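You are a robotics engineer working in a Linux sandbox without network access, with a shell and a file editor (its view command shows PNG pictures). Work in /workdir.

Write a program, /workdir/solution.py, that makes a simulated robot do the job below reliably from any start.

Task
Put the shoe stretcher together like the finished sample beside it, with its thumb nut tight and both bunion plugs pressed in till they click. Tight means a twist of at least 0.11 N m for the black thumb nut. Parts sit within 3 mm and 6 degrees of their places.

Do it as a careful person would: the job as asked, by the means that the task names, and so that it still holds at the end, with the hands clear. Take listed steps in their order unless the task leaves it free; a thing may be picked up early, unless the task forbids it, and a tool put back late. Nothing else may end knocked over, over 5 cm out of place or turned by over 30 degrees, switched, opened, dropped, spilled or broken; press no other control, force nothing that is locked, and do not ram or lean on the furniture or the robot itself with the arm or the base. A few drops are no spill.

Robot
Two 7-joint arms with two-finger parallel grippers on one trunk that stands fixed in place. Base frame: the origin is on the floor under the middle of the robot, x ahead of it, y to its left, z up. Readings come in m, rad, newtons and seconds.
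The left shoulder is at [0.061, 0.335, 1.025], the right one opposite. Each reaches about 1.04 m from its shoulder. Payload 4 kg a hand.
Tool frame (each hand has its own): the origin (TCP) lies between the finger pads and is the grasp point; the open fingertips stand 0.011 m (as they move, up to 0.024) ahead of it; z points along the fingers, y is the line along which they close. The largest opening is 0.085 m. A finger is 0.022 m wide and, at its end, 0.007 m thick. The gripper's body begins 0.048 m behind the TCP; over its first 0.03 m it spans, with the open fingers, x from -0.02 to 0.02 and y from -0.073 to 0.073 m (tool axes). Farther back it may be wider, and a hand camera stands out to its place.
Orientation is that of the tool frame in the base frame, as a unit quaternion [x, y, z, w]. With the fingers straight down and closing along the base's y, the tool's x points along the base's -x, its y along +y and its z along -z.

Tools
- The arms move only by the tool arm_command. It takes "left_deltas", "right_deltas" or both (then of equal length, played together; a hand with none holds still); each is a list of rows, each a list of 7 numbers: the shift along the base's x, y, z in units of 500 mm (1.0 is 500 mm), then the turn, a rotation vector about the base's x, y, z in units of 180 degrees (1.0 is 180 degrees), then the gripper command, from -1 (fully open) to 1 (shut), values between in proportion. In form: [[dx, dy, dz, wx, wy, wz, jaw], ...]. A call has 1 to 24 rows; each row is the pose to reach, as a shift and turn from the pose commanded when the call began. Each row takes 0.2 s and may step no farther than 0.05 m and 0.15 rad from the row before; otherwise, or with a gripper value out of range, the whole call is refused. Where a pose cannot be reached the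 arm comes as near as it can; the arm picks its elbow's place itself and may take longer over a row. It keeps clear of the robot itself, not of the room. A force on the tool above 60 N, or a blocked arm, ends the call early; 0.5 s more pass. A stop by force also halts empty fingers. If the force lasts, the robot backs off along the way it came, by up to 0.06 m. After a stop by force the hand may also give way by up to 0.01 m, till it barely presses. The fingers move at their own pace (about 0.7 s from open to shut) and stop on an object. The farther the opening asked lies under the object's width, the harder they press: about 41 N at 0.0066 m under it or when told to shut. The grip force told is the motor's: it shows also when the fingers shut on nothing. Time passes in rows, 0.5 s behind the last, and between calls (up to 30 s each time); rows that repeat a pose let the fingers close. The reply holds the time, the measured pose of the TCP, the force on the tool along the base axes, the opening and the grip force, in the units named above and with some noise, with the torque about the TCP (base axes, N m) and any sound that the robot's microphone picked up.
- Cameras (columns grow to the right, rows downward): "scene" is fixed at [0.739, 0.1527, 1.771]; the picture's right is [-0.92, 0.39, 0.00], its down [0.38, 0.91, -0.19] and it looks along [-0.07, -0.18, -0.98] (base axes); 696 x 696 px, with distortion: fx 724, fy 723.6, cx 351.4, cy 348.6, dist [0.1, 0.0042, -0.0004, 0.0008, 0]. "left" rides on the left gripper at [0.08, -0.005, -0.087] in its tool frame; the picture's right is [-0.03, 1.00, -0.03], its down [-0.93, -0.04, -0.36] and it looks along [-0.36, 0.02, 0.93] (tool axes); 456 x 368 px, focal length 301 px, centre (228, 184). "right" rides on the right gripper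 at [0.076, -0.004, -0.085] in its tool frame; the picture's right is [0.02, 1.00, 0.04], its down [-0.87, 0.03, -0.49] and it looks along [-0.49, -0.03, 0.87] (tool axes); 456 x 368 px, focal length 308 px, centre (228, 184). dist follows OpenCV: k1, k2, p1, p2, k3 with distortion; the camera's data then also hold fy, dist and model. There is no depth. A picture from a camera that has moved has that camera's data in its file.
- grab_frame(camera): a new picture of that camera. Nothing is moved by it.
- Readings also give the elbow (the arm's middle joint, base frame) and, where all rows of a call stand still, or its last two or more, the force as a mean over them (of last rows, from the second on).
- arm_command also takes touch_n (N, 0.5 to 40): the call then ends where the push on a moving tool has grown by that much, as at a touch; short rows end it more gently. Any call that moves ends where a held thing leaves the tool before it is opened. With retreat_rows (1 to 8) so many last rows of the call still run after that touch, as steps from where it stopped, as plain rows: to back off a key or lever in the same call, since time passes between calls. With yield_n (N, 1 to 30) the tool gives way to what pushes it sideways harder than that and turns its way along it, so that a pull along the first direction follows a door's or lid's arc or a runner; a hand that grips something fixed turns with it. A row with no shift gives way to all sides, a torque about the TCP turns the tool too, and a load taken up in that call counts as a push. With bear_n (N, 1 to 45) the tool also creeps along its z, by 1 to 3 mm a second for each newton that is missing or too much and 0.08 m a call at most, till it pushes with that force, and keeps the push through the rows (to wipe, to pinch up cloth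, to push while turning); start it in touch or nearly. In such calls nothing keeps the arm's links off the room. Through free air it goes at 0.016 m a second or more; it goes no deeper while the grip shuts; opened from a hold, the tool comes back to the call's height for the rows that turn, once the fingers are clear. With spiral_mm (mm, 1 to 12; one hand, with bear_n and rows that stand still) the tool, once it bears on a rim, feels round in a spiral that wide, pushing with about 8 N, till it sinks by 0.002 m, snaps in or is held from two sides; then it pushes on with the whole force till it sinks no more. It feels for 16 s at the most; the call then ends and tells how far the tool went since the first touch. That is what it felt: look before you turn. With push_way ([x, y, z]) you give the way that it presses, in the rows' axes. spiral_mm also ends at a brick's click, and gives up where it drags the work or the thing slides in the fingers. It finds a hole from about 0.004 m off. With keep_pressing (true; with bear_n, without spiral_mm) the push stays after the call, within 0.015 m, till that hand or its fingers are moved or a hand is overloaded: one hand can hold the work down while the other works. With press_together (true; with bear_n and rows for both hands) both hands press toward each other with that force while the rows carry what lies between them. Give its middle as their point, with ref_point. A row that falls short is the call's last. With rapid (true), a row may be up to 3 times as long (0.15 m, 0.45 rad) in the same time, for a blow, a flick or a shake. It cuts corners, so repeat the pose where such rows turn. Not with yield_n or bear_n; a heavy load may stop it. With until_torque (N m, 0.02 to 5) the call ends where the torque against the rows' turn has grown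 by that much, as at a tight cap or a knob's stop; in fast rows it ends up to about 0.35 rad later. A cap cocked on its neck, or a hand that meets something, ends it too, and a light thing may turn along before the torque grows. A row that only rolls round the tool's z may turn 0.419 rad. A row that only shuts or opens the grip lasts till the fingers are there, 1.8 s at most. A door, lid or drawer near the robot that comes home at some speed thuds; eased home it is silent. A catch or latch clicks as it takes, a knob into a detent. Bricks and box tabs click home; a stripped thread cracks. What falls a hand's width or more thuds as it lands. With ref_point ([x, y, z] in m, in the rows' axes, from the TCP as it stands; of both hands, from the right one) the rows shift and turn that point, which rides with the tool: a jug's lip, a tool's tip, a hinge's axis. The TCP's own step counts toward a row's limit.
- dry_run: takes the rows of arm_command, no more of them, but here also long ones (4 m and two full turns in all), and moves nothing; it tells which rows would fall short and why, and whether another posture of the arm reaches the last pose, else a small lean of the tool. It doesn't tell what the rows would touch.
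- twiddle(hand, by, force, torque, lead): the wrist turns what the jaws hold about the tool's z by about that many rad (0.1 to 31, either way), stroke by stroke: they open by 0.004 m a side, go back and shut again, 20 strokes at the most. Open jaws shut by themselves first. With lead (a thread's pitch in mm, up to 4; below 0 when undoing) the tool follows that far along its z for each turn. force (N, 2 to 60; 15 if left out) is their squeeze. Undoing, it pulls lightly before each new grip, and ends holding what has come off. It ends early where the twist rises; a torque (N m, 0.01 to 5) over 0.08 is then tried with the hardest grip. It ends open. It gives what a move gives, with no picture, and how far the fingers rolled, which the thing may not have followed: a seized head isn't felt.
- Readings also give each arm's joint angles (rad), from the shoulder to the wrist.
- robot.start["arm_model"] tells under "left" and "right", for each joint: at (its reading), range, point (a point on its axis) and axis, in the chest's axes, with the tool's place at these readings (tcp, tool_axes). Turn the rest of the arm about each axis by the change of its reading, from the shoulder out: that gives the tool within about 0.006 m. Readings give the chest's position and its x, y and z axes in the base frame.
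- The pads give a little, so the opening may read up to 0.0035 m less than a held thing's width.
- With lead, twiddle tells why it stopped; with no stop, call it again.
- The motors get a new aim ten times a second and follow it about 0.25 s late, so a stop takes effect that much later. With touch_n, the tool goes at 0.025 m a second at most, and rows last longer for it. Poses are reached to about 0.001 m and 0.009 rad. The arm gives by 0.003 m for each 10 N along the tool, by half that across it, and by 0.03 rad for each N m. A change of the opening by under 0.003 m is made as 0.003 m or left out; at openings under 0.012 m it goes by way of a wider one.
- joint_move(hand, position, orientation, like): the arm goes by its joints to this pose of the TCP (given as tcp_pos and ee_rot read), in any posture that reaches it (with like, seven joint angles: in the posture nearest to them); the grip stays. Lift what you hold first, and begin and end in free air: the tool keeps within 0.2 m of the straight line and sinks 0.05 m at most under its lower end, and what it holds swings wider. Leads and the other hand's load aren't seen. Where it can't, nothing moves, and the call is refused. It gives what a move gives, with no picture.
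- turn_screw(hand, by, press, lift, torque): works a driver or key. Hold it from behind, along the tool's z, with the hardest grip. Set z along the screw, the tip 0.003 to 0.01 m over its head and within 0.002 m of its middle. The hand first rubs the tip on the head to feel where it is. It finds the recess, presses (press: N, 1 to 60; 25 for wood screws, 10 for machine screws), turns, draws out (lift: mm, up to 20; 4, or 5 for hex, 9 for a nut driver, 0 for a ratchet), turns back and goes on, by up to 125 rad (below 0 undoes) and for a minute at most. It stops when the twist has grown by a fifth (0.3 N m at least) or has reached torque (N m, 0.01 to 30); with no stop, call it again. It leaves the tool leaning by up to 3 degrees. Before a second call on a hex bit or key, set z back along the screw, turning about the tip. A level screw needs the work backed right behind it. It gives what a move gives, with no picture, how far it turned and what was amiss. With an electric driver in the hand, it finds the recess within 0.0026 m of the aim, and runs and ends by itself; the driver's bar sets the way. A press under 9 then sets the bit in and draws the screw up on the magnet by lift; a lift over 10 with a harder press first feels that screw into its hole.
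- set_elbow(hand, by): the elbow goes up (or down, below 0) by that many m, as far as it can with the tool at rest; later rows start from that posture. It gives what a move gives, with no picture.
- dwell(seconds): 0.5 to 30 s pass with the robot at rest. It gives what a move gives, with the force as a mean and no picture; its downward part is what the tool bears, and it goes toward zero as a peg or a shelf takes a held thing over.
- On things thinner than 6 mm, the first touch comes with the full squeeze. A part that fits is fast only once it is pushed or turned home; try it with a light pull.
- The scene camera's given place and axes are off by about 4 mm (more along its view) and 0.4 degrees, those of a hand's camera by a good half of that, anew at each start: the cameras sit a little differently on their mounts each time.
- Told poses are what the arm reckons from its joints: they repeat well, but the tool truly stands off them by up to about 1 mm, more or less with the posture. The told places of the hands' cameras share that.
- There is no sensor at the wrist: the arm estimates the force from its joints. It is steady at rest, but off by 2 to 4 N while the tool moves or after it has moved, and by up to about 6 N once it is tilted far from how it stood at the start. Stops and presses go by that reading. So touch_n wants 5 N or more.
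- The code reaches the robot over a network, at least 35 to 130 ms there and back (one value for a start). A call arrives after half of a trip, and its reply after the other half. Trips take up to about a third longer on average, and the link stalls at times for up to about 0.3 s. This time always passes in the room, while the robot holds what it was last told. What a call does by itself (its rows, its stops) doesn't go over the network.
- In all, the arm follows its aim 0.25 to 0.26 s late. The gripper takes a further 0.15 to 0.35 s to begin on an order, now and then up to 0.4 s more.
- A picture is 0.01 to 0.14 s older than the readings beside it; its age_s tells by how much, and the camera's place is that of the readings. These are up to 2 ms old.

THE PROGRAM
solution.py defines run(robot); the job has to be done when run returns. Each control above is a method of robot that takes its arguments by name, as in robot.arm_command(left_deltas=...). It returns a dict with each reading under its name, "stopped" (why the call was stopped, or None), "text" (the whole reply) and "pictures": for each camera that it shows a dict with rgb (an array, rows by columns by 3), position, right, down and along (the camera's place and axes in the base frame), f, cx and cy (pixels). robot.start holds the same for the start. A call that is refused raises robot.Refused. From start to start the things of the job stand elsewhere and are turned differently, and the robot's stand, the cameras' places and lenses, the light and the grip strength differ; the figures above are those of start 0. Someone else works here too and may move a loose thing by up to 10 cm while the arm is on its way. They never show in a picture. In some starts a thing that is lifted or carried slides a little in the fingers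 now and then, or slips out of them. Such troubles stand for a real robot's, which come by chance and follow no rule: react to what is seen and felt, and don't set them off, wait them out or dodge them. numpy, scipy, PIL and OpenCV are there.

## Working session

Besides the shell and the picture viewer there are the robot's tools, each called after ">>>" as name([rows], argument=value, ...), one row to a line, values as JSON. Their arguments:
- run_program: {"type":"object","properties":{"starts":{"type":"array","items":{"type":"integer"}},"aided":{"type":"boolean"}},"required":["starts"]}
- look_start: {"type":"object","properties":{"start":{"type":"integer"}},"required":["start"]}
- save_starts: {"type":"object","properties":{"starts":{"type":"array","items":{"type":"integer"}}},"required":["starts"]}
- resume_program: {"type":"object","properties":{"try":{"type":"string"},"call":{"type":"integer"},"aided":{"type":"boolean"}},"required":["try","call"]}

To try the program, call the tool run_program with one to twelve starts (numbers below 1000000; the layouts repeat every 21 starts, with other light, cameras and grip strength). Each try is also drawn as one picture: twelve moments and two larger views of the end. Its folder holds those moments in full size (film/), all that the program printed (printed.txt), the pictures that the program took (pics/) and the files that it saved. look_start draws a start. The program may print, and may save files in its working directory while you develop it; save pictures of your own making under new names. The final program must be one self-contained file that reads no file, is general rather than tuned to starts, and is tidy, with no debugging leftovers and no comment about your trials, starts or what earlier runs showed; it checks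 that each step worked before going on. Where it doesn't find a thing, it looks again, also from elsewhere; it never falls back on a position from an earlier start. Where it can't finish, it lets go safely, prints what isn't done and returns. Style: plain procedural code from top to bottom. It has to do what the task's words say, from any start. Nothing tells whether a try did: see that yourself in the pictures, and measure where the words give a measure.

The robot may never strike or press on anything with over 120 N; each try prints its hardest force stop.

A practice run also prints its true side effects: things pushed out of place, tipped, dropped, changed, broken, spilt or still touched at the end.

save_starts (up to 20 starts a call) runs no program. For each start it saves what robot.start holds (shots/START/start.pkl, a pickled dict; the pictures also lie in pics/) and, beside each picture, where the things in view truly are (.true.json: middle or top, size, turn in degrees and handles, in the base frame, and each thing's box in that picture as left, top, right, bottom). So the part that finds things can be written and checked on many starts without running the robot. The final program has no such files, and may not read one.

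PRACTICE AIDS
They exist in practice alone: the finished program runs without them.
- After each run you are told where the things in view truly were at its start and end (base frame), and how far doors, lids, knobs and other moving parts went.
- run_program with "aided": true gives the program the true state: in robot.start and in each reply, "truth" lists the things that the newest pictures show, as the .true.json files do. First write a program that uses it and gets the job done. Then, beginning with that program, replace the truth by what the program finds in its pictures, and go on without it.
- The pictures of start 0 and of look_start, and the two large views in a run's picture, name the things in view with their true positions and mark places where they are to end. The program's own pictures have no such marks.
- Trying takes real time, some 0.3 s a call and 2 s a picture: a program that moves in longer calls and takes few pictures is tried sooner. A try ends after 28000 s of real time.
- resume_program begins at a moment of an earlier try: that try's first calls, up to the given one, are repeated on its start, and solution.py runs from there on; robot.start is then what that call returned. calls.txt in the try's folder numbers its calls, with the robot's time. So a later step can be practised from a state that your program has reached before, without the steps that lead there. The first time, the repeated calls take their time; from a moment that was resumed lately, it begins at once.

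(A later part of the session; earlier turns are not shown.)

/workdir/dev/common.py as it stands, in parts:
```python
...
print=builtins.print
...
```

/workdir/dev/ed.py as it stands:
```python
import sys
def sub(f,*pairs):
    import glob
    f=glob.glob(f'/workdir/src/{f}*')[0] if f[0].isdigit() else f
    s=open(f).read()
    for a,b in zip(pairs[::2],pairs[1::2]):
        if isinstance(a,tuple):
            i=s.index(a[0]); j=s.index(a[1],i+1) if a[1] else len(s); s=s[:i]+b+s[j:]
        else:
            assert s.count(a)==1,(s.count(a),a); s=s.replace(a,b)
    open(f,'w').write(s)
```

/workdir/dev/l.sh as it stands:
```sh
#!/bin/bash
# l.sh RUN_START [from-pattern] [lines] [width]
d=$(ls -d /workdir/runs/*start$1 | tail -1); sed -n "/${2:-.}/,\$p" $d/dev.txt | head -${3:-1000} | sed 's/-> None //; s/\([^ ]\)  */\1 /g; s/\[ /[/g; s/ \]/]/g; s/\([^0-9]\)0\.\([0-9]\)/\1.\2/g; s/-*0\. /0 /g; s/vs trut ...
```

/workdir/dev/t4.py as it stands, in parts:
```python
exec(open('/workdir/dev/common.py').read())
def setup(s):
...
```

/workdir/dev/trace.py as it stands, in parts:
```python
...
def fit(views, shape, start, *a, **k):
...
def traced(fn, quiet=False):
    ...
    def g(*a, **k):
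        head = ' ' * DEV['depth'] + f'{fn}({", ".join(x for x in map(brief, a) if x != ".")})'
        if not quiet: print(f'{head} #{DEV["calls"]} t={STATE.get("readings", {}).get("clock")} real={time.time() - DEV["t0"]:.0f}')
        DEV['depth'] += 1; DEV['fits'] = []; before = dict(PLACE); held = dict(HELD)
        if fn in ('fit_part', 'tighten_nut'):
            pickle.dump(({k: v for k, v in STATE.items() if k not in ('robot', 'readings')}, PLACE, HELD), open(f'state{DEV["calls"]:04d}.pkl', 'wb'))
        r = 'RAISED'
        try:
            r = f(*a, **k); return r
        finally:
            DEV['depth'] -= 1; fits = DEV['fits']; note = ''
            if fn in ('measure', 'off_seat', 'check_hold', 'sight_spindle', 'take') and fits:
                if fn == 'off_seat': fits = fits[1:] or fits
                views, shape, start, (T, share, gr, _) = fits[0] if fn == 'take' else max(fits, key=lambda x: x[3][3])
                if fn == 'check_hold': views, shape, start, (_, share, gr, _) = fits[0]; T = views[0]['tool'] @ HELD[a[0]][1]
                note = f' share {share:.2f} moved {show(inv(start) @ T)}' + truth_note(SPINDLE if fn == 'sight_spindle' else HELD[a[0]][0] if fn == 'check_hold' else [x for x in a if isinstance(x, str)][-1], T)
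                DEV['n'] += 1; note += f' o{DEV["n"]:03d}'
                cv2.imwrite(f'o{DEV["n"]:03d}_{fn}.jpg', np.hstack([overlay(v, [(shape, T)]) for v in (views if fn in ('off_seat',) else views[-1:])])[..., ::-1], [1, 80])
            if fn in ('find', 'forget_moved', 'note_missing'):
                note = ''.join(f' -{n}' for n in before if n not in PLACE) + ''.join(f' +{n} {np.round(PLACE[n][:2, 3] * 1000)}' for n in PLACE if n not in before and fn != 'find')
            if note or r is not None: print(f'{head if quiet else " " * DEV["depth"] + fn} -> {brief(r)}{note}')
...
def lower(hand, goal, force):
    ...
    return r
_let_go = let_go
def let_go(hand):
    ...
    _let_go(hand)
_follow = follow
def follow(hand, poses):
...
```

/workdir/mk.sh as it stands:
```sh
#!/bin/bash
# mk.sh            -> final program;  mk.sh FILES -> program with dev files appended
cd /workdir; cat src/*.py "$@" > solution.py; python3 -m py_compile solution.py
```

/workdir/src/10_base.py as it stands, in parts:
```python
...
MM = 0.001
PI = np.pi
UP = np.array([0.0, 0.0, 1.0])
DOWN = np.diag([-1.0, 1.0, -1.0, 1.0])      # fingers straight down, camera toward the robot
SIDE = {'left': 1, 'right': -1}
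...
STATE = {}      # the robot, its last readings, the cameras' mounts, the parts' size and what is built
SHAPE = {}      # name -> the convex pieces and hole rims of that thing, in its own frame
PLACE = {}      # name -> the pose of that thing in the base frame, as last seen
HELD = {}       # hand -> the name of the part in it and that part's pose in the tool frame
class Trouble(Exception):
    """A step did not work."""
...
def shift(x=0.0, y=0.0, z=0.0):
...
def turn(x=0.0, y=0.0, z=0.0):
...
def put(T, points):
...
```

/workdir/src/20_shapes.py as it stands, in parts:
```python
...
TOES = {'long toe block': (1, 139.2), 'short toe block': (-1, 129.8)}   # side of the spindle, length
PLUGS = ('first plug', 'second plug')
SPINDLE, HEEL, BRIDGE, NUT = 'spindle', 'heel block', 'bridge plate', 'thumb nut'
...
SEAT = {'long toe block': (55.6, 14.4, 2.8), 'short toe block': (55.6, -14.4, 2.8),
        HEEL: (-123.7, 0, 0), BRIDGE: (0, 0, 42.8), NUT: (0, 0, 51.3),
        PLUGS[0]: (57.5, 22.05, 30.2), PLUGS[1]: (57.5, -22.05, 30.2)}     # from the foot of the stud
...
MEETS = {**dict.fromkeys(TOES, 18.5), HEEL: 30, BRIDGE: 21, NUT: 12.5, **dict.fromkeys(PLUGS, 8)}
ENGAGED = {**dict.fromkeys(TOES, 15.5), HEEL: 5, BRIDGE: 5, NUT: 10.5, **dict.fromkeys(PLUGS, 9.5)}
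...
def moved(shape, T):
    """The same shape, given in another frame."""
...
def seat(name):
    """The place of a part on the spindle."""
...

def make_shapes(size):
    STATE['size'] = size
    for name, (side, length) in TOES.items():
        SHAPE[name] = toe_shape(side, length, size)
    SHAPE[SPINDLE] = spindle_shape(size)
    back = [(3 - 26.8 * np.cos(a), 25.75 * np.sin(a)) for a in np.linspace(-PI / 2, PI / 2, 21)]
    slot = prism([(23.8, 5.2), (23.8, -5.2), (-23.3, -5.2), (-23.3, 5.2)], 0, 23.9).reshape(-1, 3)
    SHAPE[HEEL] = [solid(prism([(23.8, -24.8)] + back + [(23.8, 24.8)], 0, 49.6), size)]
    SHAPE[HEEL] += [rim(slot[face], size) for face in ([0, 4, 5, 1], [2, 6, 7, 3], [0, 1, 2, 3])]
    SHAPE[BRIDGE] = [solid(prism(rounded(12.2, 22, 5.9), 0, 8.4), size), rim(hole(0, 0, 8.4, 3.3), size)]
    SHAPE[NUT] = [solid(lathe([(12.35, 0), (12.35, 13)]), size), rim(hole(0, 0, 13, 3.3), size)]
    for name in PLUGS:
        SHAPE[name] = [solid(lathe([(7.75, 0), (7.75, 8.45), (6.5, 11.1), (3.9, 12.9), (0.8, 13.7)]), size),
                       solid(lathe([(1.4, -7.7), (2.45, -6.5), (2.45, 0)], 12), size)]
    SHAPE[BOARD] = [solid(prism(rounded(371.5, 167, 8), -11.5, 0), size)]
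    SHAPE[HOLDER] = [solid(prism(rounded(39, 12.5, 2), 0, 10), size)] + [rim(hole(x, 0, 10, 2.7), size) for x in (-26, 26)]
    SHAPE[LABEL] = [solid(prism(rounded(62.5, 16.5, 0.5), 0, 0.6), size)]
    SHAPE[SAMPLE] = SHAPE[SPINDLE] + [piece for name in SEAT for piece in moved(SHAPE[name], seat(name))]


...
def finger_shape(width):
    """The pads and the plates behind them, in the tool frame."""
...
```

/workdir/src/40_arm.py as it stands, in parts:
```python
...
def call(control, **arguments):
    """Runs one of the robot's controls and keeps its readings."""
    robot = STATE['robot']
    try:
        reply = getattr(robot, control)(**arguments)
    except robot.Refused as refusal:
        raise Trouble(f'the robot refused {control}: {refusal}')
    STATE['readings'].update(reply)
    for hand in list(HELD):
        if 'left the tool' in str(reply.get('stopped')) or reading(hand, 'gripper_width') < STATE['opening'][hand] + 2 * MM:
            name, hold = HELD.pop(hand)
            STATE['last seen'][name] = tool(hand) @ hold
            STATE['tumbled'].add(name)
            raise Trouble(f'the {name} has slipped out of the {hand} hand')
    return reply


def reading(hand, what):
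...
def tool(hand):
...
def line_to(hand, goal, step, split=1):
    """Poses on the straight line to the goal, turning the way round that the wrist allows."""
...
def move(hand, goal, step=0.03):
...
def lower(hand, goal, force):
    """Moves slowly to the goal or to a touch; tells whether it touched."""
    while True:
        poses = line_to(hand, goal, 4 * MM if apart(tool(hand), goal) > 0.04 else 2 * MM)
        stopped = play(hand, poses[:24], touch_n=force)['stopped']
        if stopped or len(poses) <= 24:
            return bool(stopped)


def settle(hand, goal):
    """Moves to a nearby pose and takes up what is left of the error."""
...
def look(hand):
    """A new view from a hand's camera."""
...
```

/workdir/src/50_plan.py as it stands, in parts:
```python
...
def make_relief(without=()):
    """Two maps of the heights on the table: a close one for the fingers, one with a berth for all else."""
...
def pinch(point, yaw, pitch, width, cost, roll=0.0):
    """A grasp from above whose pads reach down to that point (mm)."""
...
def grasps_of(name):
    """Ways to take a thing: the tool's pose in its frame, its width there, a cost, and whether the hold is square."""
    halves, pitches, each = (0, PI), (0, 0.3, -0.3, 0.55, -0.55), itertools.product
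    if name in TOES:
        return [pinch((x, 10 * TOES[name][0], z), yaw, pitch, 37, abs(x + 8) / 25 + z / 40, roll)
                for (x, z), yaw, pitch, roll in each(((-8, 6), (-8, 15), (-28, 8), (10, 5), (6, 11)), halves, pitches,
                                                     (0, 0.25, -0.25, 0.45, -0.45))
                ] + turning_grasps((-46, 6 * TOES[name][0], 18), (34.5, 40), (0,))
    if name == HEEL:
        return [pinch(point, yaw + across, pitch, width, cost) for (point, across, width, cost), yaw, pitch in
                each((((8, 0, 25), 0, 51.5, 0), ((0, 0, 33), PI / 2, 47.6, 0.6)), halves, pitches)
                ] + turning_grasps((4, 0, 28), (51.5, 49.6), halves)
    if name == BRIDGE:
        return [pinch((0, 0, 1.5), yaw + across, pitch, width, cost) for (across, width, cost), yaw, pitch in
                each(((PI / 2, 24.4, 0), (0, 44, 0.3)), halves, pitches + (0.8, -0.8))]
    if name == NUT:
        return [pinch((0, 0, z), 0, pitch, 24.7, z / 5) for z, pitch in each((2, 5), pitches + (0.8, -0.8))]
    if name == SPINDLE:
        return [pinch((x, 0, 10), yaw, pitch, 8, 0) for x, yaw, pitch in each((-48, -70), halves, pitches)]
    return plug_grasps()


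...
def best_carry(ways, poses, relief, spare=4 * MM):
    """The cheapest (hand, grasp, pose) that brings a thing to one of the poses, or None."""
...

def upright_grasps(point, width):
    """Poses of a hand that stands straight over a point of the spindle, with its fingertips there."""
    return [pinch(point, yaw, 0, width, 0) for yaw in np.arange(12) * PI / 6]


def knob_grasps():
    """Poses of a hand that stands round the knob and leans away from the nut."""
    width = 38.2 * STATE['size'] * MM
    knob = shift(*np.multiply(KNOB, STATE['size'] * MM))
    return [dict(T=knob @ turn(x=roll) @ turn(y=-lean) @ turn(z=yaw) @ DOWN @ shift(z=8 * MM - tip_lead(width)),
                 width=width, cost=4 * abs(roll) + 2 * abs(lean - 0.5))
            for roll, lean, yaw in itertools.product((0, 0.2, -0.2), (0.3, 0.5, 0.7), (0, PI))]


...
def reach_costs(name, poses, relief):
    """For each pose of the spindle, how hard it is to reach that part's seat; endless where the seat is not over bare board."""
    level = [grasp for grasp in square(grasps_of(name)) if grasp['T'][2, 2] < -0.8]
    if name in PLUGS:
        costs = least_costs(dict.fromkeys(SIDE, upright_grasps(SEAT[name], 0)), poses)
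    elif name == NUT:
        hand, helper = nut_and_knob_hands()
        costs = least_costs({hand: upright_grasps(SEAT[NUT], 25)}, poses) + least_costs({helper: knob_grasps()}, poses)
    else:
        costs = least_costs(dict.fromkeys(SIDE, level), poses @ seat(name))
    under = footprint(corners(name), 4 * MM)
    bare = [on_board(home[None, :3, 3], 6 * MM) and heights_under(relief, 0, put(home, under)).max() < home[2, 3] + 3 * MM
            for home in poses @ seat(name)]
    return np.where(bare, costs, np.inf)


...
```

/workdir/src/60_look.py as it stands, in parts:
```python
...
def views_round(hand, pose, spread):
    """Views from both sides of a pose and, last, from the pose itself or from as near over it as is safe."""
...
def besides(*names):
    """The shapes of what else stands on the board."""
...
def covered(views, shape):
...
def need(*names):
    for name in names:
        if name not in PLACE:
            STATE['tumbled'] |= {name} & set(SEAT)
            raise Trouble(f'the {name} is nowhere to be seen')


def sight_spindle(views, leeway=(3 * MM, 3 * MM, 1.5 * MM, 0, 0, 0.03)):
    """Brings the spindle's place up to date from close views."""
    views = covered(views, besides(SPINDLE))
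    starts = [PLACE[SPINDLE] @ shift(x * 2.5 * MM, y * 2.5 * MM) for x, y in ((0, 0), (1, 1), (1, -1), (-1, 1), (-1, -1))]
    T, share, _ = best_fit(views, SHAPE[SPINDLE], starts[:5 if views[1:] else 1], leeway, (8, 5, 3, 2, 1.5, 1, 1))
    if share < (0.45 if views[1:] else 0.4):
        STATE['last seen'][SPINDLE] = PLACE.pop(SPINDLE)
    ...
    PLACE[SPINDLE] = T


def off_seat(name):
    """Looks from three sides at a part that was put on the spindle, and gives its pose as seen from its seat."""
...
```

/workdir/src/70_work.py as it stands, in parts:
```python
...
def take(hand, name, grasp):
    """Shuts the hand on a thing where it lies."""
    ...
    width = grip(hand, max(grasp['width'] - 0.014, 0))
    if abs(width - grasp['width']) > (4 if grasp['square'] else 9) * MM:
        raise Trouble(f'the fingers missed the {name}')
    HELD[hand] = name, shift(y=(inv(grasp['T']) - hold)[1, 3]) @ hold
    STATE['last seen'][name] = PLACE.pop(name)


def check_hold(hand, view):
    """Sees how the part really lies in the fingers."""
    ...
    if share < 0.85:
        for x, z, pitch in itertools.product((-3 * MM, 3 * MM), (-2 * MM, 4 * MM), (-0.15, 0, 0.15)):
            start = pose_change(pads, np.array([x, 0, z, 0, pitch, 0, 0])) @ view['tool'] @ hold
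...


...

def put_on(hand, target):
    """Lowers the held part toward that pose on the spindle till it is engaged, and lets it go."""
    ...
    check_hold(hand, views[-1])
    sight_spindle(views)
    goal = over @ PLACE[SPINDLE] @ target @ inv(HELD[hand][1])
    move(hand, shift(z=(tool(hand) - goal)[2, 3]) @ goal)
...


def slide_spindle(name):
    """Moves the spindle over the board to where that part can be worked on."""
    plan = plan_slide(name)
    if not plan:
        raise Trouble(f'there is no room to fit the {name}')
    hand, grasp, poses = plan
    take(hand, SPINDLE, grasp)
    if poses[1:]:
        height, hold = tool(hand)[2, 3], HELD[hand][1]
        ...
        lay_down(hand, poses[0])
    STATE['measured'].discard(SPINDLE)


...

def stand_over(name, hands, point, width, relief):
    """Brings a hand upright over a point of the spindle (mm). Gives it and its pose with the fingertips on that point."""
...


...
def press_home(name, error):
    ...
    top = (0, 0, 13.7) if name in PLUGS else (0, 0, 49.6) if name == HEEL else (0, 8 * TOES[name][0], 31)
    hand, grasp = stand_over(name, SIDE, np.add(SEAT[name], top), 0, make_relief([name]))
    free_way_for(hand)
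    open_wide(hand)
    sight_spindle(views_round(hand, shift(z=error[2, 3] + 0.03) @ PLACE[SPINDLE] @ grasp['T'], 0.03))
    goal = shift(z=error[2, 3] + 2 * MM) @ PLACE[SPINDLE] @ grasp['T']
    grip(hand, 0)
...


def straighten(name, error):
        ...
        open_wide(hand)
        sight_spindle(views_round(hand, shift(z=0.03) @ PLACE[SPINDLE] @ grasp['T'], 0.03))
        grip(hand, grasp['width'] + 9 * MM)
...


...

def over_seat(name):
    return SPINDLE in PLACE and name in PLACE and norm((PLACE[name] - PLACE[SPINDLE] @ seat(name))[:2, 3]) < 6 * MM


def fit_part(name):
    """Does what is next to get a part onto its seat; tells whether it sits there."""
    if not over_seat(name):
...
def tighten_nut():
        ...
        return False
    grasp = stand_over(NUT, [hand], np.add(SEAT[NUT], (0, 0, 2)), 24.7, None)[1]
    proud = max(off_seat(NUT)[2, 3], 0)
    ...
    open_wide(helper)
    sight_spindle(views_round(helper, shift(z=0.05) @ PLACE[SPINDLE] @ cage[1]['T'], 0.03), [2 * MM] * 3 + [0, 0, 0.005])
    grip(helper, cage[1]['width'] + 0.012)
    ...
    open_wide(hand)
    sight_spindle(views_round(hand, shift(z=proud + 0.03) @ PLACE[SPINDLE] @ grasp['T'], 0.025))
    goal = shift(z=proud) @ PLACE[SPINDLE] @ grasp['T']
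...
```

```bash
cd /workdir && cat > /tmp/e.py <<'E'
exec(open('dev/ed.py').read())
sub('60',("def sight_spindle","def off_seat"),'''def fit_spindle(views, part, start, leeway):
    """The spindle's pose as it counts for that part. The toe blocks have play on their pins, so a plug goes by its own one."""
    if part not in PLUGS:
        return fit(views, SHAPE[SPINDLE], start, leeway, (8, 5, 3, 2, 1.5, 1, 1))[:2]
    own, other = list(TOES)[::1 if part == PLUGS[0] else -1]
    T, share, *_ = fit(covered(views, moved(SHAPE[other], start @ seat(other))), SHAPE[own], start @ seat(own),
                       np.maximum(leeway, [0, 0, 0, 0, 0, 0.02]), (5, 3, 2, 1.5, 1, 1))
    return T @ inv(seat(own)), share


def sight_spindle(views, part):
    """Brings the spindle's place up to date from close views; a single view does not tell its height."""
    views, starts = covered(views, besides(SPINDLE)), [PLACE[SPINDLE]]
    leeway = [3 * MM, 3 * MM, 1.5 * MM, 0, 0, 0.03] if views[1:] else [2 * MM, 2 * MM, 0, 0, 0, 0.005]
    if views[1:]:
        starts += [PLACE[SPINDLE] @ shift(x, y) for x, y in itertools.product((-2.5 * MM, 2.5 * MM), repeat=2)]
    T, share = max((fit_spindle(views, part, start, leeway) for start in starts), key=lambda found: found[1])
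    if share < (0.45 if views[1:] else 0.4):
        STATE['last seen'][SPINDLE] = PLACE.pop(SPINDLE)
        raise Trouble('the spindle has been moved')
    PLACE[SPINDLE] = T


''',"""    sight_spindle(views)
""","""    sight_spindle(views, name)
    for view in views:
        seen = fit_spindle(covered([view], besides(SPINDLE)), name, PLACE[SPINDLE], [0.5 * MM] * 3 + [0] * 3)[0]
        view['T'] = PLACE[SPINDLE] @ inv(seen) @ view['T']
""","STATE['tumbled'] |= {name} & set(SEAT)","STATE['tumbled'].add(name)")
sub('40',"""    while True:
        poses = line_to(hand, goal, 4""","""    rest = reading(hand, 'ft_force')[2]
    while True:
        poses = line_to(hand, goal, 4""","return bool(stopped)","return bool(stopped) or reading(hand, 'ft_force')[2] - rest > force",
"            STATE['tumbled'].add(name)\n","            PLACE[name] = STATE['last seen'][name]\n            if not over_seat(name):\n                del PLACE[name]\n            STATE['tumbled'].add(name)\n")
sub('20',"def make_shapes",'''def over_seat(name):
    return (name in SEAT and {name, SPINDLE} <= set(PLACE)
            and norm((PLACE[name] - PLACE[SPINDLE] @ seat(name))[:2, 3]) < 6 * MM)


def make_shapes''')
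sub('50','pitch, 8, 0) for x','pitch, 7, 0) for x',
('def upright_grasps','def knob_grasps'),'''def upright_grasps(point, width, lean=0.0):
    """Poses of a hand that stands straight over a point of the spindle, or leans that far, with its fingertips there."""
    return [pinch(np.subtract(point, 6 * np.sign(pitch) * (turn(z=yaw) @ DOWN)[:3, 0]), yaw, pitch, width, 2 * abs(np.sign(pitch)))
            for yaw, pitch in itertools.product(np.arange(12) * PI / 6, {0, lean, -lean})]


''',"upright_grasps(SEAT[name], 0)","upright_grasps(SEAT[name] + 30 * UP, 0)","upright_grasps(SEAT[NUT], 25)","upright_grasps(SEAT[NUT] + 15 * UP, 25)")
sub('70',("    if abs(width - grasp['width']) >","    HELD[hand] = name, shift"),"""    if abs(width + 1.5 * MM - grasp['width']) > (4 if grasp['square'] else 9) * MM:
        raise Trouble(f'the fingers missed the {name} and shut to {width / MM:.1f} mm')
""","(-0.15, 0, 0.15)):","(-0.3, -0.15, 0, 0.15, 0.3)):",
("def put_on","def slide_spindle"),'''def aim(hand, target):
    """Sees the held part and the spindle in one picture, and gives the tool's pose that brings the part to the target."""
    view = look(hand)
    check_hold(hand, view)
    sight_spindle([view], HELD[hand][0])
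    return PLACE[SPINDLE] @ target @ inv(HELD[hand][1])


def put_on(hand, target):
    """Lowers the held part toward that pose on the spindle till it is engaged, and lets it go."""
    name = HELD[hand][0]
    over = shift(z=(MEETS[name] + 4) * MM)
    past_the_stud = shift(y=2.5 * MM * TOES[name][0] if name in TOES else 0) @ over @ target
    check_hold(hand, look(hand))
    views = views_round(hand, PLACE[SPINDLE] @ past_the_stud @ inv(HELD[hand][1]), 0.025)
    check_hold(hand, views[-1])
    sight_spindle(views, name)
    goal = PLACE[SPINDLE] @ past_the_stud @ inv(HELD[hand][1])
    move(hand, shift(z=(tool(hand) - goal)[2, 3]) @ goal)
    if lower(hand, goal, 10):
        raise Trouble(f'something is in the way of the {name}')
    for x, y in ((0, 0), (0, 0), (1, 0), (-1, 0), (0, 1), (0, -1)):
        goal = aim(hand, shift(0.7 * MM * x, 0.7 * MM * y) @ target)
        settle(hand, shift(z=-2 * MM) @ over @ goal)
        lower(hand, shift(z=-(12 if name in PLUGS else 3) * MM) @ goal, 12 if name in PLUGS else 7)
        goal = aim(hand, target)
        miss = ((tool(hand) - goal) @ HELD[hand][1])[:3, 3] / MM
        if miss[2] < ENGAGED[name] and norm(miss[:2]) < (1 if name in PLUGS and miss[2] > 6.5 else 2.5):
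            let_go(hand)
            return
        move(hand, shift(z=max(MEETS[name] + 4 - miss[2], 3) * MM) @ tool(hand), 0.005)
    raise Trouble(f'the {name} does not go on')


''',"""    take(hand, SPINDLE, grasp)
""","""    riders = {part: inv(PLACE[SPINDLE]) @ PLACE[part] for part in SEAT if over_seat(part)}
    take(hand, SPINDLE, grasp)
""","    STATE['measured'].discard(SPINDLE)","    PLACE.update({part: PLACE[SPINDLE] @ T for part, T in riders.items()})\n    STATE['measured'].discard(SPINDLE)",
("def stand_over","    if not plan:"),'''def stand_over(name, hands, grasps, relief):
    """The best of those hands and grasps for work on that part; if none reaches it, the spindle is moved."""
    plan = best_carry(dict.fromkeys(hands, grasps), [shift(z=8 * MM) @ PLACE[SPINDLE]], relief)
''',"    hand, grasp = stand_over(name, SIDE, np.add(SEAT[name], top), 0, make_relief([name]))",
"    grasps = upright_grasps(np.add(SEAT[name], top), 0, 0.06 if name in PLUGS else 0.4)\n    hand, grasp = stand_over(name, SIDE, grasps, make_relief([name]))",
"stand_over(NUT, [hand], np.add(SEAT[NUT], (0, 0, 2)), 24.7, None)","stand_over(NUT, [hand], upright_grasps(SEAT[NUT] + 2 * UP, 24.7), None)",
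"""@ PLACE[SPINDLE] @ grasp['T'], 0.03))
    goal = shift(z=error""","""@ PLACE[SPINDLE] @ grasp['T'], 0.03), name)
    goal = shift(z=error""","shift(z=0.03) @ PLACE[SPINDLE] @ grasp['T'], 0.03))","shift(z=0.03) @ PLACE[SPINDLE] @ grasp['T'], 0.03), name)",
", 0.03), [2 * MM] * 3 + [0, 0, 0.005])",", 0.03), NUT)","@ grasp['T'], 0.025))","@ grasp['T'], 0.025), NUT)",
("def over_seat","def fit_part"),"")
sub('dev/trace.py',("_let_go = let_go","_follow = follow"),"""_aim = aim
def aim(hand, target):
    g = _aim(hand, target); print('   miss', np.round(PLACE[SPINDLE][:3, :3].T @ ((tool(hand) - g) @ HELD[hand][1])[:3, 3] / MM, 1)); return g
""","if fn == 'off_seat': fits = fits[1:] or fits","if fn == 'off_seat': fits = fits[-4:] if a[0] != BRIDGE else fits[-12:]")
E
python3 /tmp/e.py; cat > /tmp/a.py <<'E'
exec(open('dev/common.py').read())
make_shapes(1.)
for g in upright_grasps((0,0,0),0,.4)[:3]+upright_grasps((0,0,0),0,.06)[3:6]:
    v=put(g['T'],finger_shape(0)[0]['v']); print(np.round(v[v[:,2].argmin()]*1000,1), g['cost'])
E
python3 /tmp/a.py; for s in 18 25 5; do dev/l.sh $s | grep -E "put_on\(|lower 7N|off_seat ->|press\(|try_twist|stroke" | sed -E 's/put_on.*/|/; s/lower 7N -> //; s/ dF.*//; s/ share.*//; s/off_seat ->/OS/; s/stroke ([^ ]*) .*/s\1/' | tr -d '\n' | sed 's/  */ /g'; echo; done
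```

```text
[-6.  -0.1  0. ] 0.0
[ 6.  -0.1 -0. ] 2.4
[-6.  -0.1 -0. ] 2.4
[-5.2 -3.1  0. ] 0.0
[5.  2.8 0. ] 2.06
[-4.9 -2.9  0. ] 2.06
 | True left [.2 0 4.6] OS [.3 -.3 .8] r[.1 -.3 -.1] | True left [.8 .6 11.1] OS [-.2 -.8 0.] r[-.1 -.5 -.5] | False left [-.2 .1 3.4] OS [-.3 .2 -.8] r[.4 0 -.4] | | False left [-.1 -.3 1.5] OS [.1 -.2 .7] r[-.4 -.4 .9] | True left [0 0 11.7] OS [.3 .1 6.8] r[2. -1.3 .9] OS [.4 -.6 6.6] r[-.2 -1. 0.] #392 twiddle right [666.7 -1.1 816.9] r[68.2 -166.6 -.9] F[-.1 -2. .9] M[.23 .1 -.08] q[.578 1.152 .318 .66 -.307 1.36 -2.742] ['fingers rolled: 15.533', 'strokes: 6'] #393 twiddle right [664.8 -.6 814.8] r[-67.6 166.1 .2] F[-.6 -3.7 -1.7] M[.39 .1 -.06] q[.616 1.14 .407 .709 -.38 1.328 -2.717] ['fingers rolled: 15.708', 'strokes: 6'] #394 twiddle right [663.6 -.5 811.7] r[179.6 -12.2 .7] F[-2.6 .4 -1.5] M[-.07 -.27 -.08] q[.513 1.136 .044 .693 -.037 1.306 -.621] ['fingers rolled: 14.137', 'strokes: 7', 'stopped: the twist at th s.14 s.42 try_twist(right) -> True OS [.9 -.2 0.] r[-.2 -3.7 .3] | OS [-.9 -.1 6.8] r[-1.4 -3. .4] OS [.3 .4 6.] r[2.1 -.1 -.4] press(right, 48, .01196) -> True OS [0 .3 -0.] r[2.6 -2.5 -0.] | OS [-.1 -.4 6.6] r[1. -.8 -.6] press(right, 48, .01264) -> True OS [-.5 -.4 .3] r[.7 1.5 .5]
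 | True left [.4 .2 4.3] OS [-.8 -.3 1.1] r[-.2 -.1 .7] | True left [-.4 -.5 11.4] OS [.1 -.9 .1] r[-1. .2 .1] | False left [-.2 -.1 1.1] OS [-.6 -.3 -1.5] r[.1 -.3 .9] | True left [1. .4 22.3] True left [.5 -.1 22.8] True left [.7 -.3 22.9] False left [1.1 -1. 3.] OS [.6 -.1 .2] r[-.4 .2 .3] | True left [-1. -.8 8.] OS [.2 -.3 5.3] r[-1.5 -1.7 -.6] OS [.2 -.5 6.] r[-2.8 -1.7 -1.1] #413 twiddle right [701. -147. 807.3] r[-74.7 162.9 .4] F[-1.6 -1. .9] M[.2 -.38 .15] q[.398 1.077 .346 .871 -.33 1.225 -2.396] ['fingers rolled: 15.533', 'strokes: 6'] #414 twiddle right [700.2 -146.8 806.] r[-45.2 172.8 -.5] F[-1. -1.2 2.1] M[.12 -.18 .12] q[.466 1.086 .506 .904 -.466 1.222 -2.683] ['fingers rolled: 12.915', 'strokes: 5'] #415 twiddle right [699. -145.4 805.2] r[-131.2 122.1 -1.3] F[-.7 -2.3 .6] M[.24 -.37 .16] q[.391 1.065 .297 .897 -.276 1.192 -1.644] ['fingers rolled: 8.936', 'strokes: 5', 'stopped: the twist at s.14 s.48 try_twist(right) -> True OS [0 -.3 .8] r[-1.3 -3.2 -1.6] | OS [-.4 .2 4.5] r[-.7 -.8 -.5] press(right, 48, .01052) -> True OS [-.3 -.1 -.3] r[-.5 .6 .3] | OS [.1 0 5.3] r[-.3 1. -.1] press(right, 48, .0113) -> True OS [.4 -.3 .7] r[.2 -.4 .1]
 | False left [.3 0 3.2] OS [.2 -.9 2.1] r[-.5 -.9 -.4] press(right, 25, .008113) -> False OS [-.7 -1.2 1.8] r[-.3 -.2 0.] | True left [.3 -.4 4.6] OS [.2 -.5 1.4] r[.4 -.9 -.8] | True left [-.1 -.3 14.2] OS [-1.1 -.3 .8] r[.3 -.6 -1.2] | False left [.6 .1 2.5] OS [0 1. -.1] r[0 -.1 -.6] | True left [.3 -.1 23.4] True left [-.1 -.1 4.] OS [1.3 0 -1.6] r[-1.7 1.1 2.3] | True left [-.3 -.2 12.1] OS [0 -.6 5.8] r[-1.5 -.5 -.9] OS [.5 -.3 4.8] r[1. -1.2 -1.6] #402 twiddle right [720.1 -77.1 803.2] r[-83.2 159.1 -1.6] F[-.5 -.1 .4] M[-.02 -.32 .2] q[.424 1.216 .232 .546 -.206 1.381 -2.484] ['fingers rolled: 15.184', 'strokes: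 6'] #403 twiddle right [718.1 -76.1 800.6] r[54.6 -171.3 .7] F[-1. -.7 -.2] M[.21 -.32 .18] q[.447 1.237 .351 .517 -.326 1.421 -2.798] ['fingers rolled: 16.057', 'strokes: 6'] #404 twiddle right [718.2 -74.7 801.4] r[177.5 -26.7 -.4] F[-.9 -2.4 .5] M[.46 -.29 .05] q[.38 1.239 .052 .492 -.044 1.419 -.658] ['fingers rolled: 4.712', 'strokes: 4', 'stopped: the twist at the s.16 s.32 s.46 try_twist(right) -> True OS [.2 -.1 1.4] r[-1.3 -.9 .8] | | OS [-.8 -.1 5.] r[.3 .5 0.] OS [-.8 -.1 4.4] r[.7 .4 -.2] OS [-.8 -.3 4.4] r[.7 -.9 -.1] OS [-.6 -.3 4.9] r[.5 -1. -.1] OS [-.4 -.3 4.3] r[-.6 -1.4 -.2] OS [-.5 -.4 4.4] r[.4 -1.2 .1] OS [-.6 -.4 4.1] r[-.3 -.9 .1] OS [-.8 -.3 4.2] r[.2 -.9 -0.]
```

```bash
cd /workdir && ./mk.sh dev/hook.py dev/trace.py && wc -l src/*.py solution.py && python -c "import ast;ast.parse(open('solution.py').read())" && ls
```

```text
    84 src/10_base.py
   186 src/20_shapes.py
   158 src/30_fit.py
   150 src/35_find.py
   143 src/40_arm.py
   375 src/50_plan.py
   276 src/60_look.py
   343 src/70_work.py
  1833 solution.py
  3548 total
__pycache__
dev
mk.sh
pics
runs
shots
solution.py
src
start0
v
```

```bash
cd /workdir && cat src/70_work.py
```

```text
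# ---------------------------------------------------------------- handling parts

def take(hand, name, grasp):
    """Shuts the hand on a thing where it lies."""
    free_way_for(hand)
    open_wide(hand)
    views = views_round(hand, shift(z=0.035) @ grasp['pose'] @ grasp['T'], 0.03)
    T, share, *_ = fit(covered(views, besides(name)), SHAPE[name], grasp['pose'], [2 * MM] * 3 + [0, 0, 0.03])
    last_share = fit(covered(views[-1:], besides(name)), SHAPE[name], T, [MM, MM, 0, 0, 0, 0], (1.5, 1))[1]
    if min(share, last_share + 0.1) < 0.5 or apart(T, grasp['pose']) > 5 * MM:
        raise Trouble(f'the {name} has been moved')
    goal = T @ grasp['T']
    grip(hand, grasp['opening'])
    settle(hand, shift(z=(tool(hand) - goal)[2, 3]) @ goal)
    if lower(hand, goal, 8):
        if apart(tool(hand), goal) > 3 * MM:
            raise Trouble(f'something is in the way at the {name}')
        move(hand, shift(z=MM) @ tool(hand))
    hold = inv(tool(hand)) @ T
    width = grip(hand, max(grasp['width'] - 0.014, 0))
    if abs(width + 1.5 * MM - grasp['width']) > (4 if grasp['square'] else 9) * MM:
        raise Trouble(f'the fingers missed the {name} and shut to {width / MM:.1f} mm')
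    HELD[hand] = name, shift(y=(inv(grasp['T']) - hold)[1, 3]) @ hold
    STATE['last seen'][name] = PLACE.pop(name)


def check_hold(hand, view):
    """Sees how the part really lies in the fingers."""
    name, hold = HELD[hand]
    view = dict(view, cover=view['fingers'])
    pads = view['tool'] @ shift(z=0.015)
    leeway = [MM, MM, MM, 0.02, 0.03, 0.02]
    T, share, *_ = fit([view], SHAPE[name], view['tool'] @ hold, leeway, frame=pads)
    if share < 0.85:
        for x, z, pitch in itertools.product((-3 * MM, 3 * MM), (-2 * MM, 4 * MM), (-0.3, -0.15, 0, 0.15, 0.3)):
            start = pose_change(pads, np.array([x, 0, z, 0, pitch, 0, 0])) @ view['tool'] @ hold
            other, better, *_ = fit([view], SHAPE[name], start, np.multiply(leeway, [3, 1, 3, 1, 4, 1]), frame=pads)
            if better - 0.08 > share:
                T, share = other, better - 0.08
    if share < 0.4:
        raise Trouble(f'the {name} has slipped in the fingers')
    HELD[hand] = name, inv(view['tool']) @ T


def let_go(hand):
    """Opens the fingers a little and draws them up."""
    if hand in HELD:
        name, hold = HELD.pop(hand)
        PLACE[name] = tool(hand) @ hold
    grip(hand, min(reading(hand, 'gripper_width') + 6.5 * MM, FULL_OPENING))
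    move(hand, shift(z=0.025) @ tool(hand), 0.005)


def lay_down(hand, pose):
    """Carries the held part to a free spot and sets it down there."""
    goal = pose @ inv(HELD[hand][1])
    travel(hand, goal)
    if lower(hand, shift(z=-3 * MM) @ goal, 6):
        move(hand, shift(z=0.5 * MM) @ tool(hand))
    let_go(hand)


def aim(hand, target):
    """Sees the held part and the spindle in one picture, and gives the tool's pose that brings the part to the target."""
    view = look(hand)
    check_hold(hand, view)
    sight_spindle([view], HELD[hand][0])
    return PLACE[SPINDLE] @ target @ inv(HELD[hand][1])


def put_on(hand, target):
    """Lowers the held part toward that pose on the spindle till it is engaged, and lets it go."""
    name = HELD[hand][0]
    over = shift(z=(MEETS[name] + 4) * MM)
    past_the_stud = shift(y=2.5 * MM * TOES[name][0] if name in TOES else 0) @ over @ target
    check_hold(hand, look(hand))
    views = views_round(hand, PLACE[SPINDLE] @ past_the_stud @ inv(HELD[hand][1]), 0.025)
    check_hold(hand, views[-1])
    sight_spindle(views, name)
    goal = PLACE[SPINDLE] @ past_the_stud @ inv(HELD[hand][1])
    move(hand, shift(z=(tool(hand) - goal)[2, 3]) @ goal)
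    if lower(hand, goal, 10):
        raise Trouble(f'something is in the way of the {name}')
    for x, y in ((0, 0), (0, 0), (1, 0), (-1, 0), (0, 1), (0, -1)):
        goal = aim(hand, shift(0.7 * MM * x, 0.7 * MM * y) @ target)
        settle(hand, shift(z=-2 * MM) @ over @ goal)
        lower(hand, shift(z=-(12 if name in PLUGS else 3) * MM) @ goal, 12 if name in PLUGS else 7)
        goal = aim(hand, target)
        miss = ((tool(hand) - goal) @ HELD[hand][1])[:3, 3] / MM
        if miss[2] < ENGAGED[name] and norm(miss[:2]) < (1 if name in PLUGS and miss[2] > 6.5 else 2.5):
            let_go(hand)
            return
        move(hand, shift(z=max(MEETS[name] + 4 - miss[2], 3) * MM) @ tool(hand), 0.005)
    raise Trouble(f'the {name} does not go on')


def slide_spindle(name):
    """Moves the spindle over the board to where that part can be worked on."""
    plan = plan_slide(name)
    if not plan:
        raise Trouble(f'there is no room to fit the {name}')
    hand, grasp, poses = plan
    riders = {part: inv(PLACE[SPINDLE]) @ PLACE[part] for part in SEAT if over_seat(part)}
    take(hand, SPINDLE, grasp)
    if poses[1:]:
        height, hold = tool(hand)[2, 3], HELD[hand][1]
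        play(hand, [shift(z=height - T[2, 3]) @ T for T in poses[1:] @ inv(hold)], touch_n=14)
        let_go(hand)
    else:
        move(hand, shift(z=0.02) @ tool(hand), 0.005)
        lay_down(hand, poses[0])
    PLACE.update({part: PLACE[SPINDLE] @ T for part, T in riders.items()})
    STATE['measured'].discard(SPINDLE)


def bring(name):
    """Takes a loose part one step on: onto the spindle if it can be done, else to where it can."""
    inspect(name)
    carry, direct = plan_carry(name) if workable(name) else (None, False)
    if not carry:
        slide_spindle(name)
        return
    hand, grasp, pose = carry
    target = shift(z=-LET_GO[name] * MM) @ inv(PLACE[SPINDLE]) @ pose
    take(hand, name, grasp)
    move(hand, shift(z=0.02) @ tool(hand), 0.005)
    if direct:
        put_on(hand, target)
    else:
        lay_down(hand, pose)


def stand_over(name, hands, grasps, relief):
    """The best of those hands and grasps for work on that part; if none reaches it, the spindle is moved."""
    plan = best_carry(dict.fromkeys(hands, grasps), [shift(z=8 * MM) @ PLACE[SPINDLE]], relief)
    if not plan:
        slide_spindle(name)
        raise Trouble(f'the {name} was out of reach')
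    return plan[:2]


def give(hand, force):
    """How far the arm's joints let the tool shift and turn under that force on the fingertips."""
    T = tool(hand)
    joints = np.array([shoulder(hand), reading(hand, 'elbow'), put(T, [0, 0, -WRIST_TO_TCP])])
    turns = np.cross(put(T, [0, 0, 0.02]) - joints, force) / np.array([[1000], [1000], [400]])
    return np.cross(turns, T[:3, 3] - joints).sum(0), turns.sum(0)


def press(hand, force, depth):
    """Pushes straight down, step by step, till something snaps or that force or depth is reached; then eases off."""
    start, rest, pushed, snapped = tool(hand), reading(hand, 'ft_force'), np.zeros(6), False
    for _ in range(30):
        now = tool(hand)
        step, twist = give(hand, -4 * UP)
        goal = at(turn(*twist) @ start, np.r_[start[:2, 3], now[2, 3]] + step)
        pushed += np.r_[(goal - now)[:3, 3], rotvec(goal @ inv(now))]
        reply = play(hand, line_to(hand, goal, 1.5 * MM) + [goal] * 2)
        snapped = 'heard: snap' in reply['text'] or 'heard: click' in reply['text']
        if reply['stopped']:
            return snapped
        if snapped or (reading(hand, 'ft_force') - rest)[2] > force or (start - tool(hand))[2, 3] > depth:
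            break
    now = tool(hand)
    eased = at(turn(*-pushed[3:]) @ now, (2 * now - start)[:3, 3] - pushed[:3])
    play(hand, line_to(hand, eased, 5 * MM) + [eased] * 2)
    return snapped


def press_home(name, error):
    """Presses a part that stands proud down with the shut fingertips; tells whether it clicked."""
    top = (0, 0, 13.7) if name in PLUGS else (0, 0, 49.6) if name == HEEL else (0, 8 * TOES[name][0], 31)
    grasps = upright_grasps(np.add(SEAT[name], top), 0, 0.06 if name in PLUGS else 0.4)
    hand, grasp = stand_over(name, SIDE, grasps, make_relief([name]))
    free_way_for(hand)
    open_wide(hand)
    sight_spindle(views_round(hand, shift(z=error[2, 3] + 0.03) @ PLACE[SPINDLE] @ grasp['T'], 0.03), name)
    goal = shift(z=error[2, 3] + 2 * MM) @ PLACE[SPINDLE] @ grasp['T']
    grip(hand, 0)
    settle(hand, goal)
    snapped = press(hand, 48 if name in PLUGS else 25, error[2, 3] + 6 * MM)
    move(hand, shift(z=0.02) @ goal, 0.006)
    return snapped


def straighten(name, error):
    """Pinches a plug that leans in its hole upright."""
    yaw = np.arctan2(error[1, 2], error[0, 2]) + PI / 2
    point = np.add(SEAT[name], (0, 0, max(error[2, 3] / MM + 1, 5)))
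    grasps = [pinch(point, yaw + half + aside, 0, 15.5, 3 * abs(aside)) for half in (0, PI) for aside in (0, 0.3, -0.3, 0.6, -0.6)]
    plan = best_carry(dict.fromkeys(SIDE, grasps), [PLACE[SPINDLE]], make_relief([name]))
    if plan:
        hand, grasp, _ = plan
        free_way_for(hand)
        open_wide(hand)
        sight_spindle(views_round(hand, shift(z=0.03) @ PLACE[SPINDLE] @ grasp['T'], 0.03), name)
        grip(hand, grasp['width'] + 9 * MM)
        settle(hand, shift(z=0.016) @ PLACE[SPINDLE] @ grasp['T'])
        lower(hand, PLACE[SPINDLE] @ grasp['T'], 6)
        grip(hand, grasp['width'] - 4 * MM)
        let_go(hand)


def refresh(*names):
    """Makes sure of the places of the spindle and of those parts."""
    find(SPINDLE, *names)
    need(SPINDLE, *names)
    if SPINDLE not in STATE['measured']:
        inspect(SPINDLE)


def fit_part(name):
    """Does what is next to get a part onto its seat; tells whether it sits there."""
    if not over_seat(name):
        refresh(name)
        bring(name)
    if not over_seat(name):
        return False
    error = off_seat(name)
    if name in PLUGS and over_seat(name) and error[2, 3] > 1.5 * MM:
        if tilt(error) > 0.055:
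            straighten(name, error)
            error = off_seat(name)
        if over_seat(name) and tilt(error) < 0.09:
            press_home(name, error)
            error = off_seat(name)
    elif (name in TOES or name == HEEL) and over_seat(name) and 1.5 * MM < error[2, 3] < 0.016:
        press_home(name, error)
        error = off_seat(name)
    if sits(name, error, LET_GO[NUT] * MM if name == NUT else 0):
        set_built(STATE['built'] + [name])
        return True
    if over_seat(name) and name not in PLUGS:
        bring(name)
    return False


def sits(name, error, play_room=0.0):
    angle = 0 if name == NUT else tilt(error) if name in PLUGS else norm(rotvec(error))
    return norm(error[:2, 3]) < 2.5 * MM and error[2, 3] < 1.5 * MM + play_room and angle < 0.1


def try_twist(hand):
    """Grips the nut and turns it on in small steps; tells whether it stood up to twice the twist that is asked."""
    play(hand, [tool(hand) @ turn(z=0.02 * k) for k in (1, 2, 3)])
    rest = reading(hand, 'ft_torque')[2]
    grip(hand, 0)
    for _ in range(12):
        play(hand, [tool(hand) @ turn(z=0.015 * k) for k in (1, 2)])
        if reading(hand, 'ft_torque')[2] - rest > 2 * TIGHT:
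            return True
    return False


def tighten_nut():
    """Runs the nut down and tightens it, while the other hand keeps the spindle from turning along."""
    refresh()
    hand, helper = nut_and_knob_hands()
    cage = plan_cage()
    if not workable(NUT):
        slide_spindle(NUT)
        return False
    grasp = stand_over(NUT, [hand], upright_grasps(SEAT[NUT] + 2 * UP, 24.7), None)[1]
    proud = max(off_seat(NUT)[2, 3], 0)
    set_built(STATE['built'] + [NUT])
    free_way_for(helper)
    open_wide(helper)
    sight_spindle(views_round(helper, shift(z=0.05) @ PLACE[SPINDLE] @ cage[1]['T'], 0.03), NUT)
    grip(helper, cage[1]['width'] + 0.012)
    move(helper, shift(z=0.05) @ PLACE[SPINDLE] @ cage[1]['T'])
    if lower(helper, PLACE[SPINDLE] @ cage[1]['T'], 8):
        raise Trouble('something is in the way at the knob')
    grip(helper, cage[1]['width'] + 1.5 * MM)
    open_wide(hand)
    sight_spindle(views_round(hand, shift(z=proud + 0.03) @ PLACE[SPINDLE] @ grasp['T'], 0.025), NUT)
    goal = shift(z=proud) @ PLACE[SPINDLE] @ grasp['T']
    grip(hand, grasp['width'] + 0.011)
    settle(hand, shift(z=0.015) @ goal)
    if lower(hand, goal, 8):
        raise Trouble('something is in the way at the nut')
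    for _ in range(4):
        if 'stopped' in call('twiddle', hand=hand, by=31, lead=1.0, torque=0.3)['text']:
            break
    tight = try_twist(hand)
    let_go(hand)
    let_go(helper)
    error = off_seat(NUT)
    set_built(STATE['built'] + [NUT])
    return tight and sits(NUT, error)


# ---------------------------------------------------------------- the job

def set_aside(hand):
    """Lays the held part on a free spot or, failing that, where it came from."""
    name, hold = HELD[hand]
    origin, ways = STATE['last seen'][name], {hand: [dict(T=inv(hold), width=float(reading(hand, 'gripper_width')), cost=0)]}
    carry = plan_stopover(name, usual_face(name), origin, ways) or plan_stopover(name, origin, origin, ways)
    lay_down(hand, carry[2] if carry else origin)


def clear_hands():
    """Sets down what the hands still hold, and takes them out of the work."""
    for hand in sorted(SIDE, key=lambda hand: -tool(hand)[2, 3]):
        for attempt in range(3):
            try:
                if hand in HELD and HELD[hand][0] != SPINDLE:
                    if attempt == 0:
                        set_aside(hand)
                    else:
                        lower(hand, shift(z=PLACE[BOARD][2, 3] - tool(hand)[2, 3]) @ tool(hand), 6)
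                if hand in HELD or reading(hand, 'finger_force') > 5:
                    let_go(hand)
                park(hand)
                break
            except Trouble as trouble:
                print(f'clearing the {hand} hand: {trouble}')


def do_step(step):
    """Works at one step of the job till it is done; tells whether it is."""
    for _ in range(9):
        try:
            if step == 'survey':
                size_up()
                return True
            if tighten_nut() if step == 'tightening' else fit_part(step):
                return True
        except Trouble as trouble:
            print(f'{step}: {trouble}')
            clear_hands()
    return False


def run(robot):
    STATE.update({'robot': robot, 'readings': dict(robot.start), 'opening': dict.fromkeys(SIDE, FULL_OPENING), 'mount': {},
                  'told mount': {}, 'built': [], 'measured': set(), 'tumbled': set(), 'last seen': {}, 'not at': {}})
    HELD.clear()
    steps = ['survey', *TOES, HEEL, BRIDGE, NUT, 'tightening', *PLUGS]
    while steps and do_step(steps[0]):
        steps.pop(0)
    clear_hands()
    print('Not done: ' + ', '.join(steps) if steps else 'The shoe stretcher is put together.')
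```

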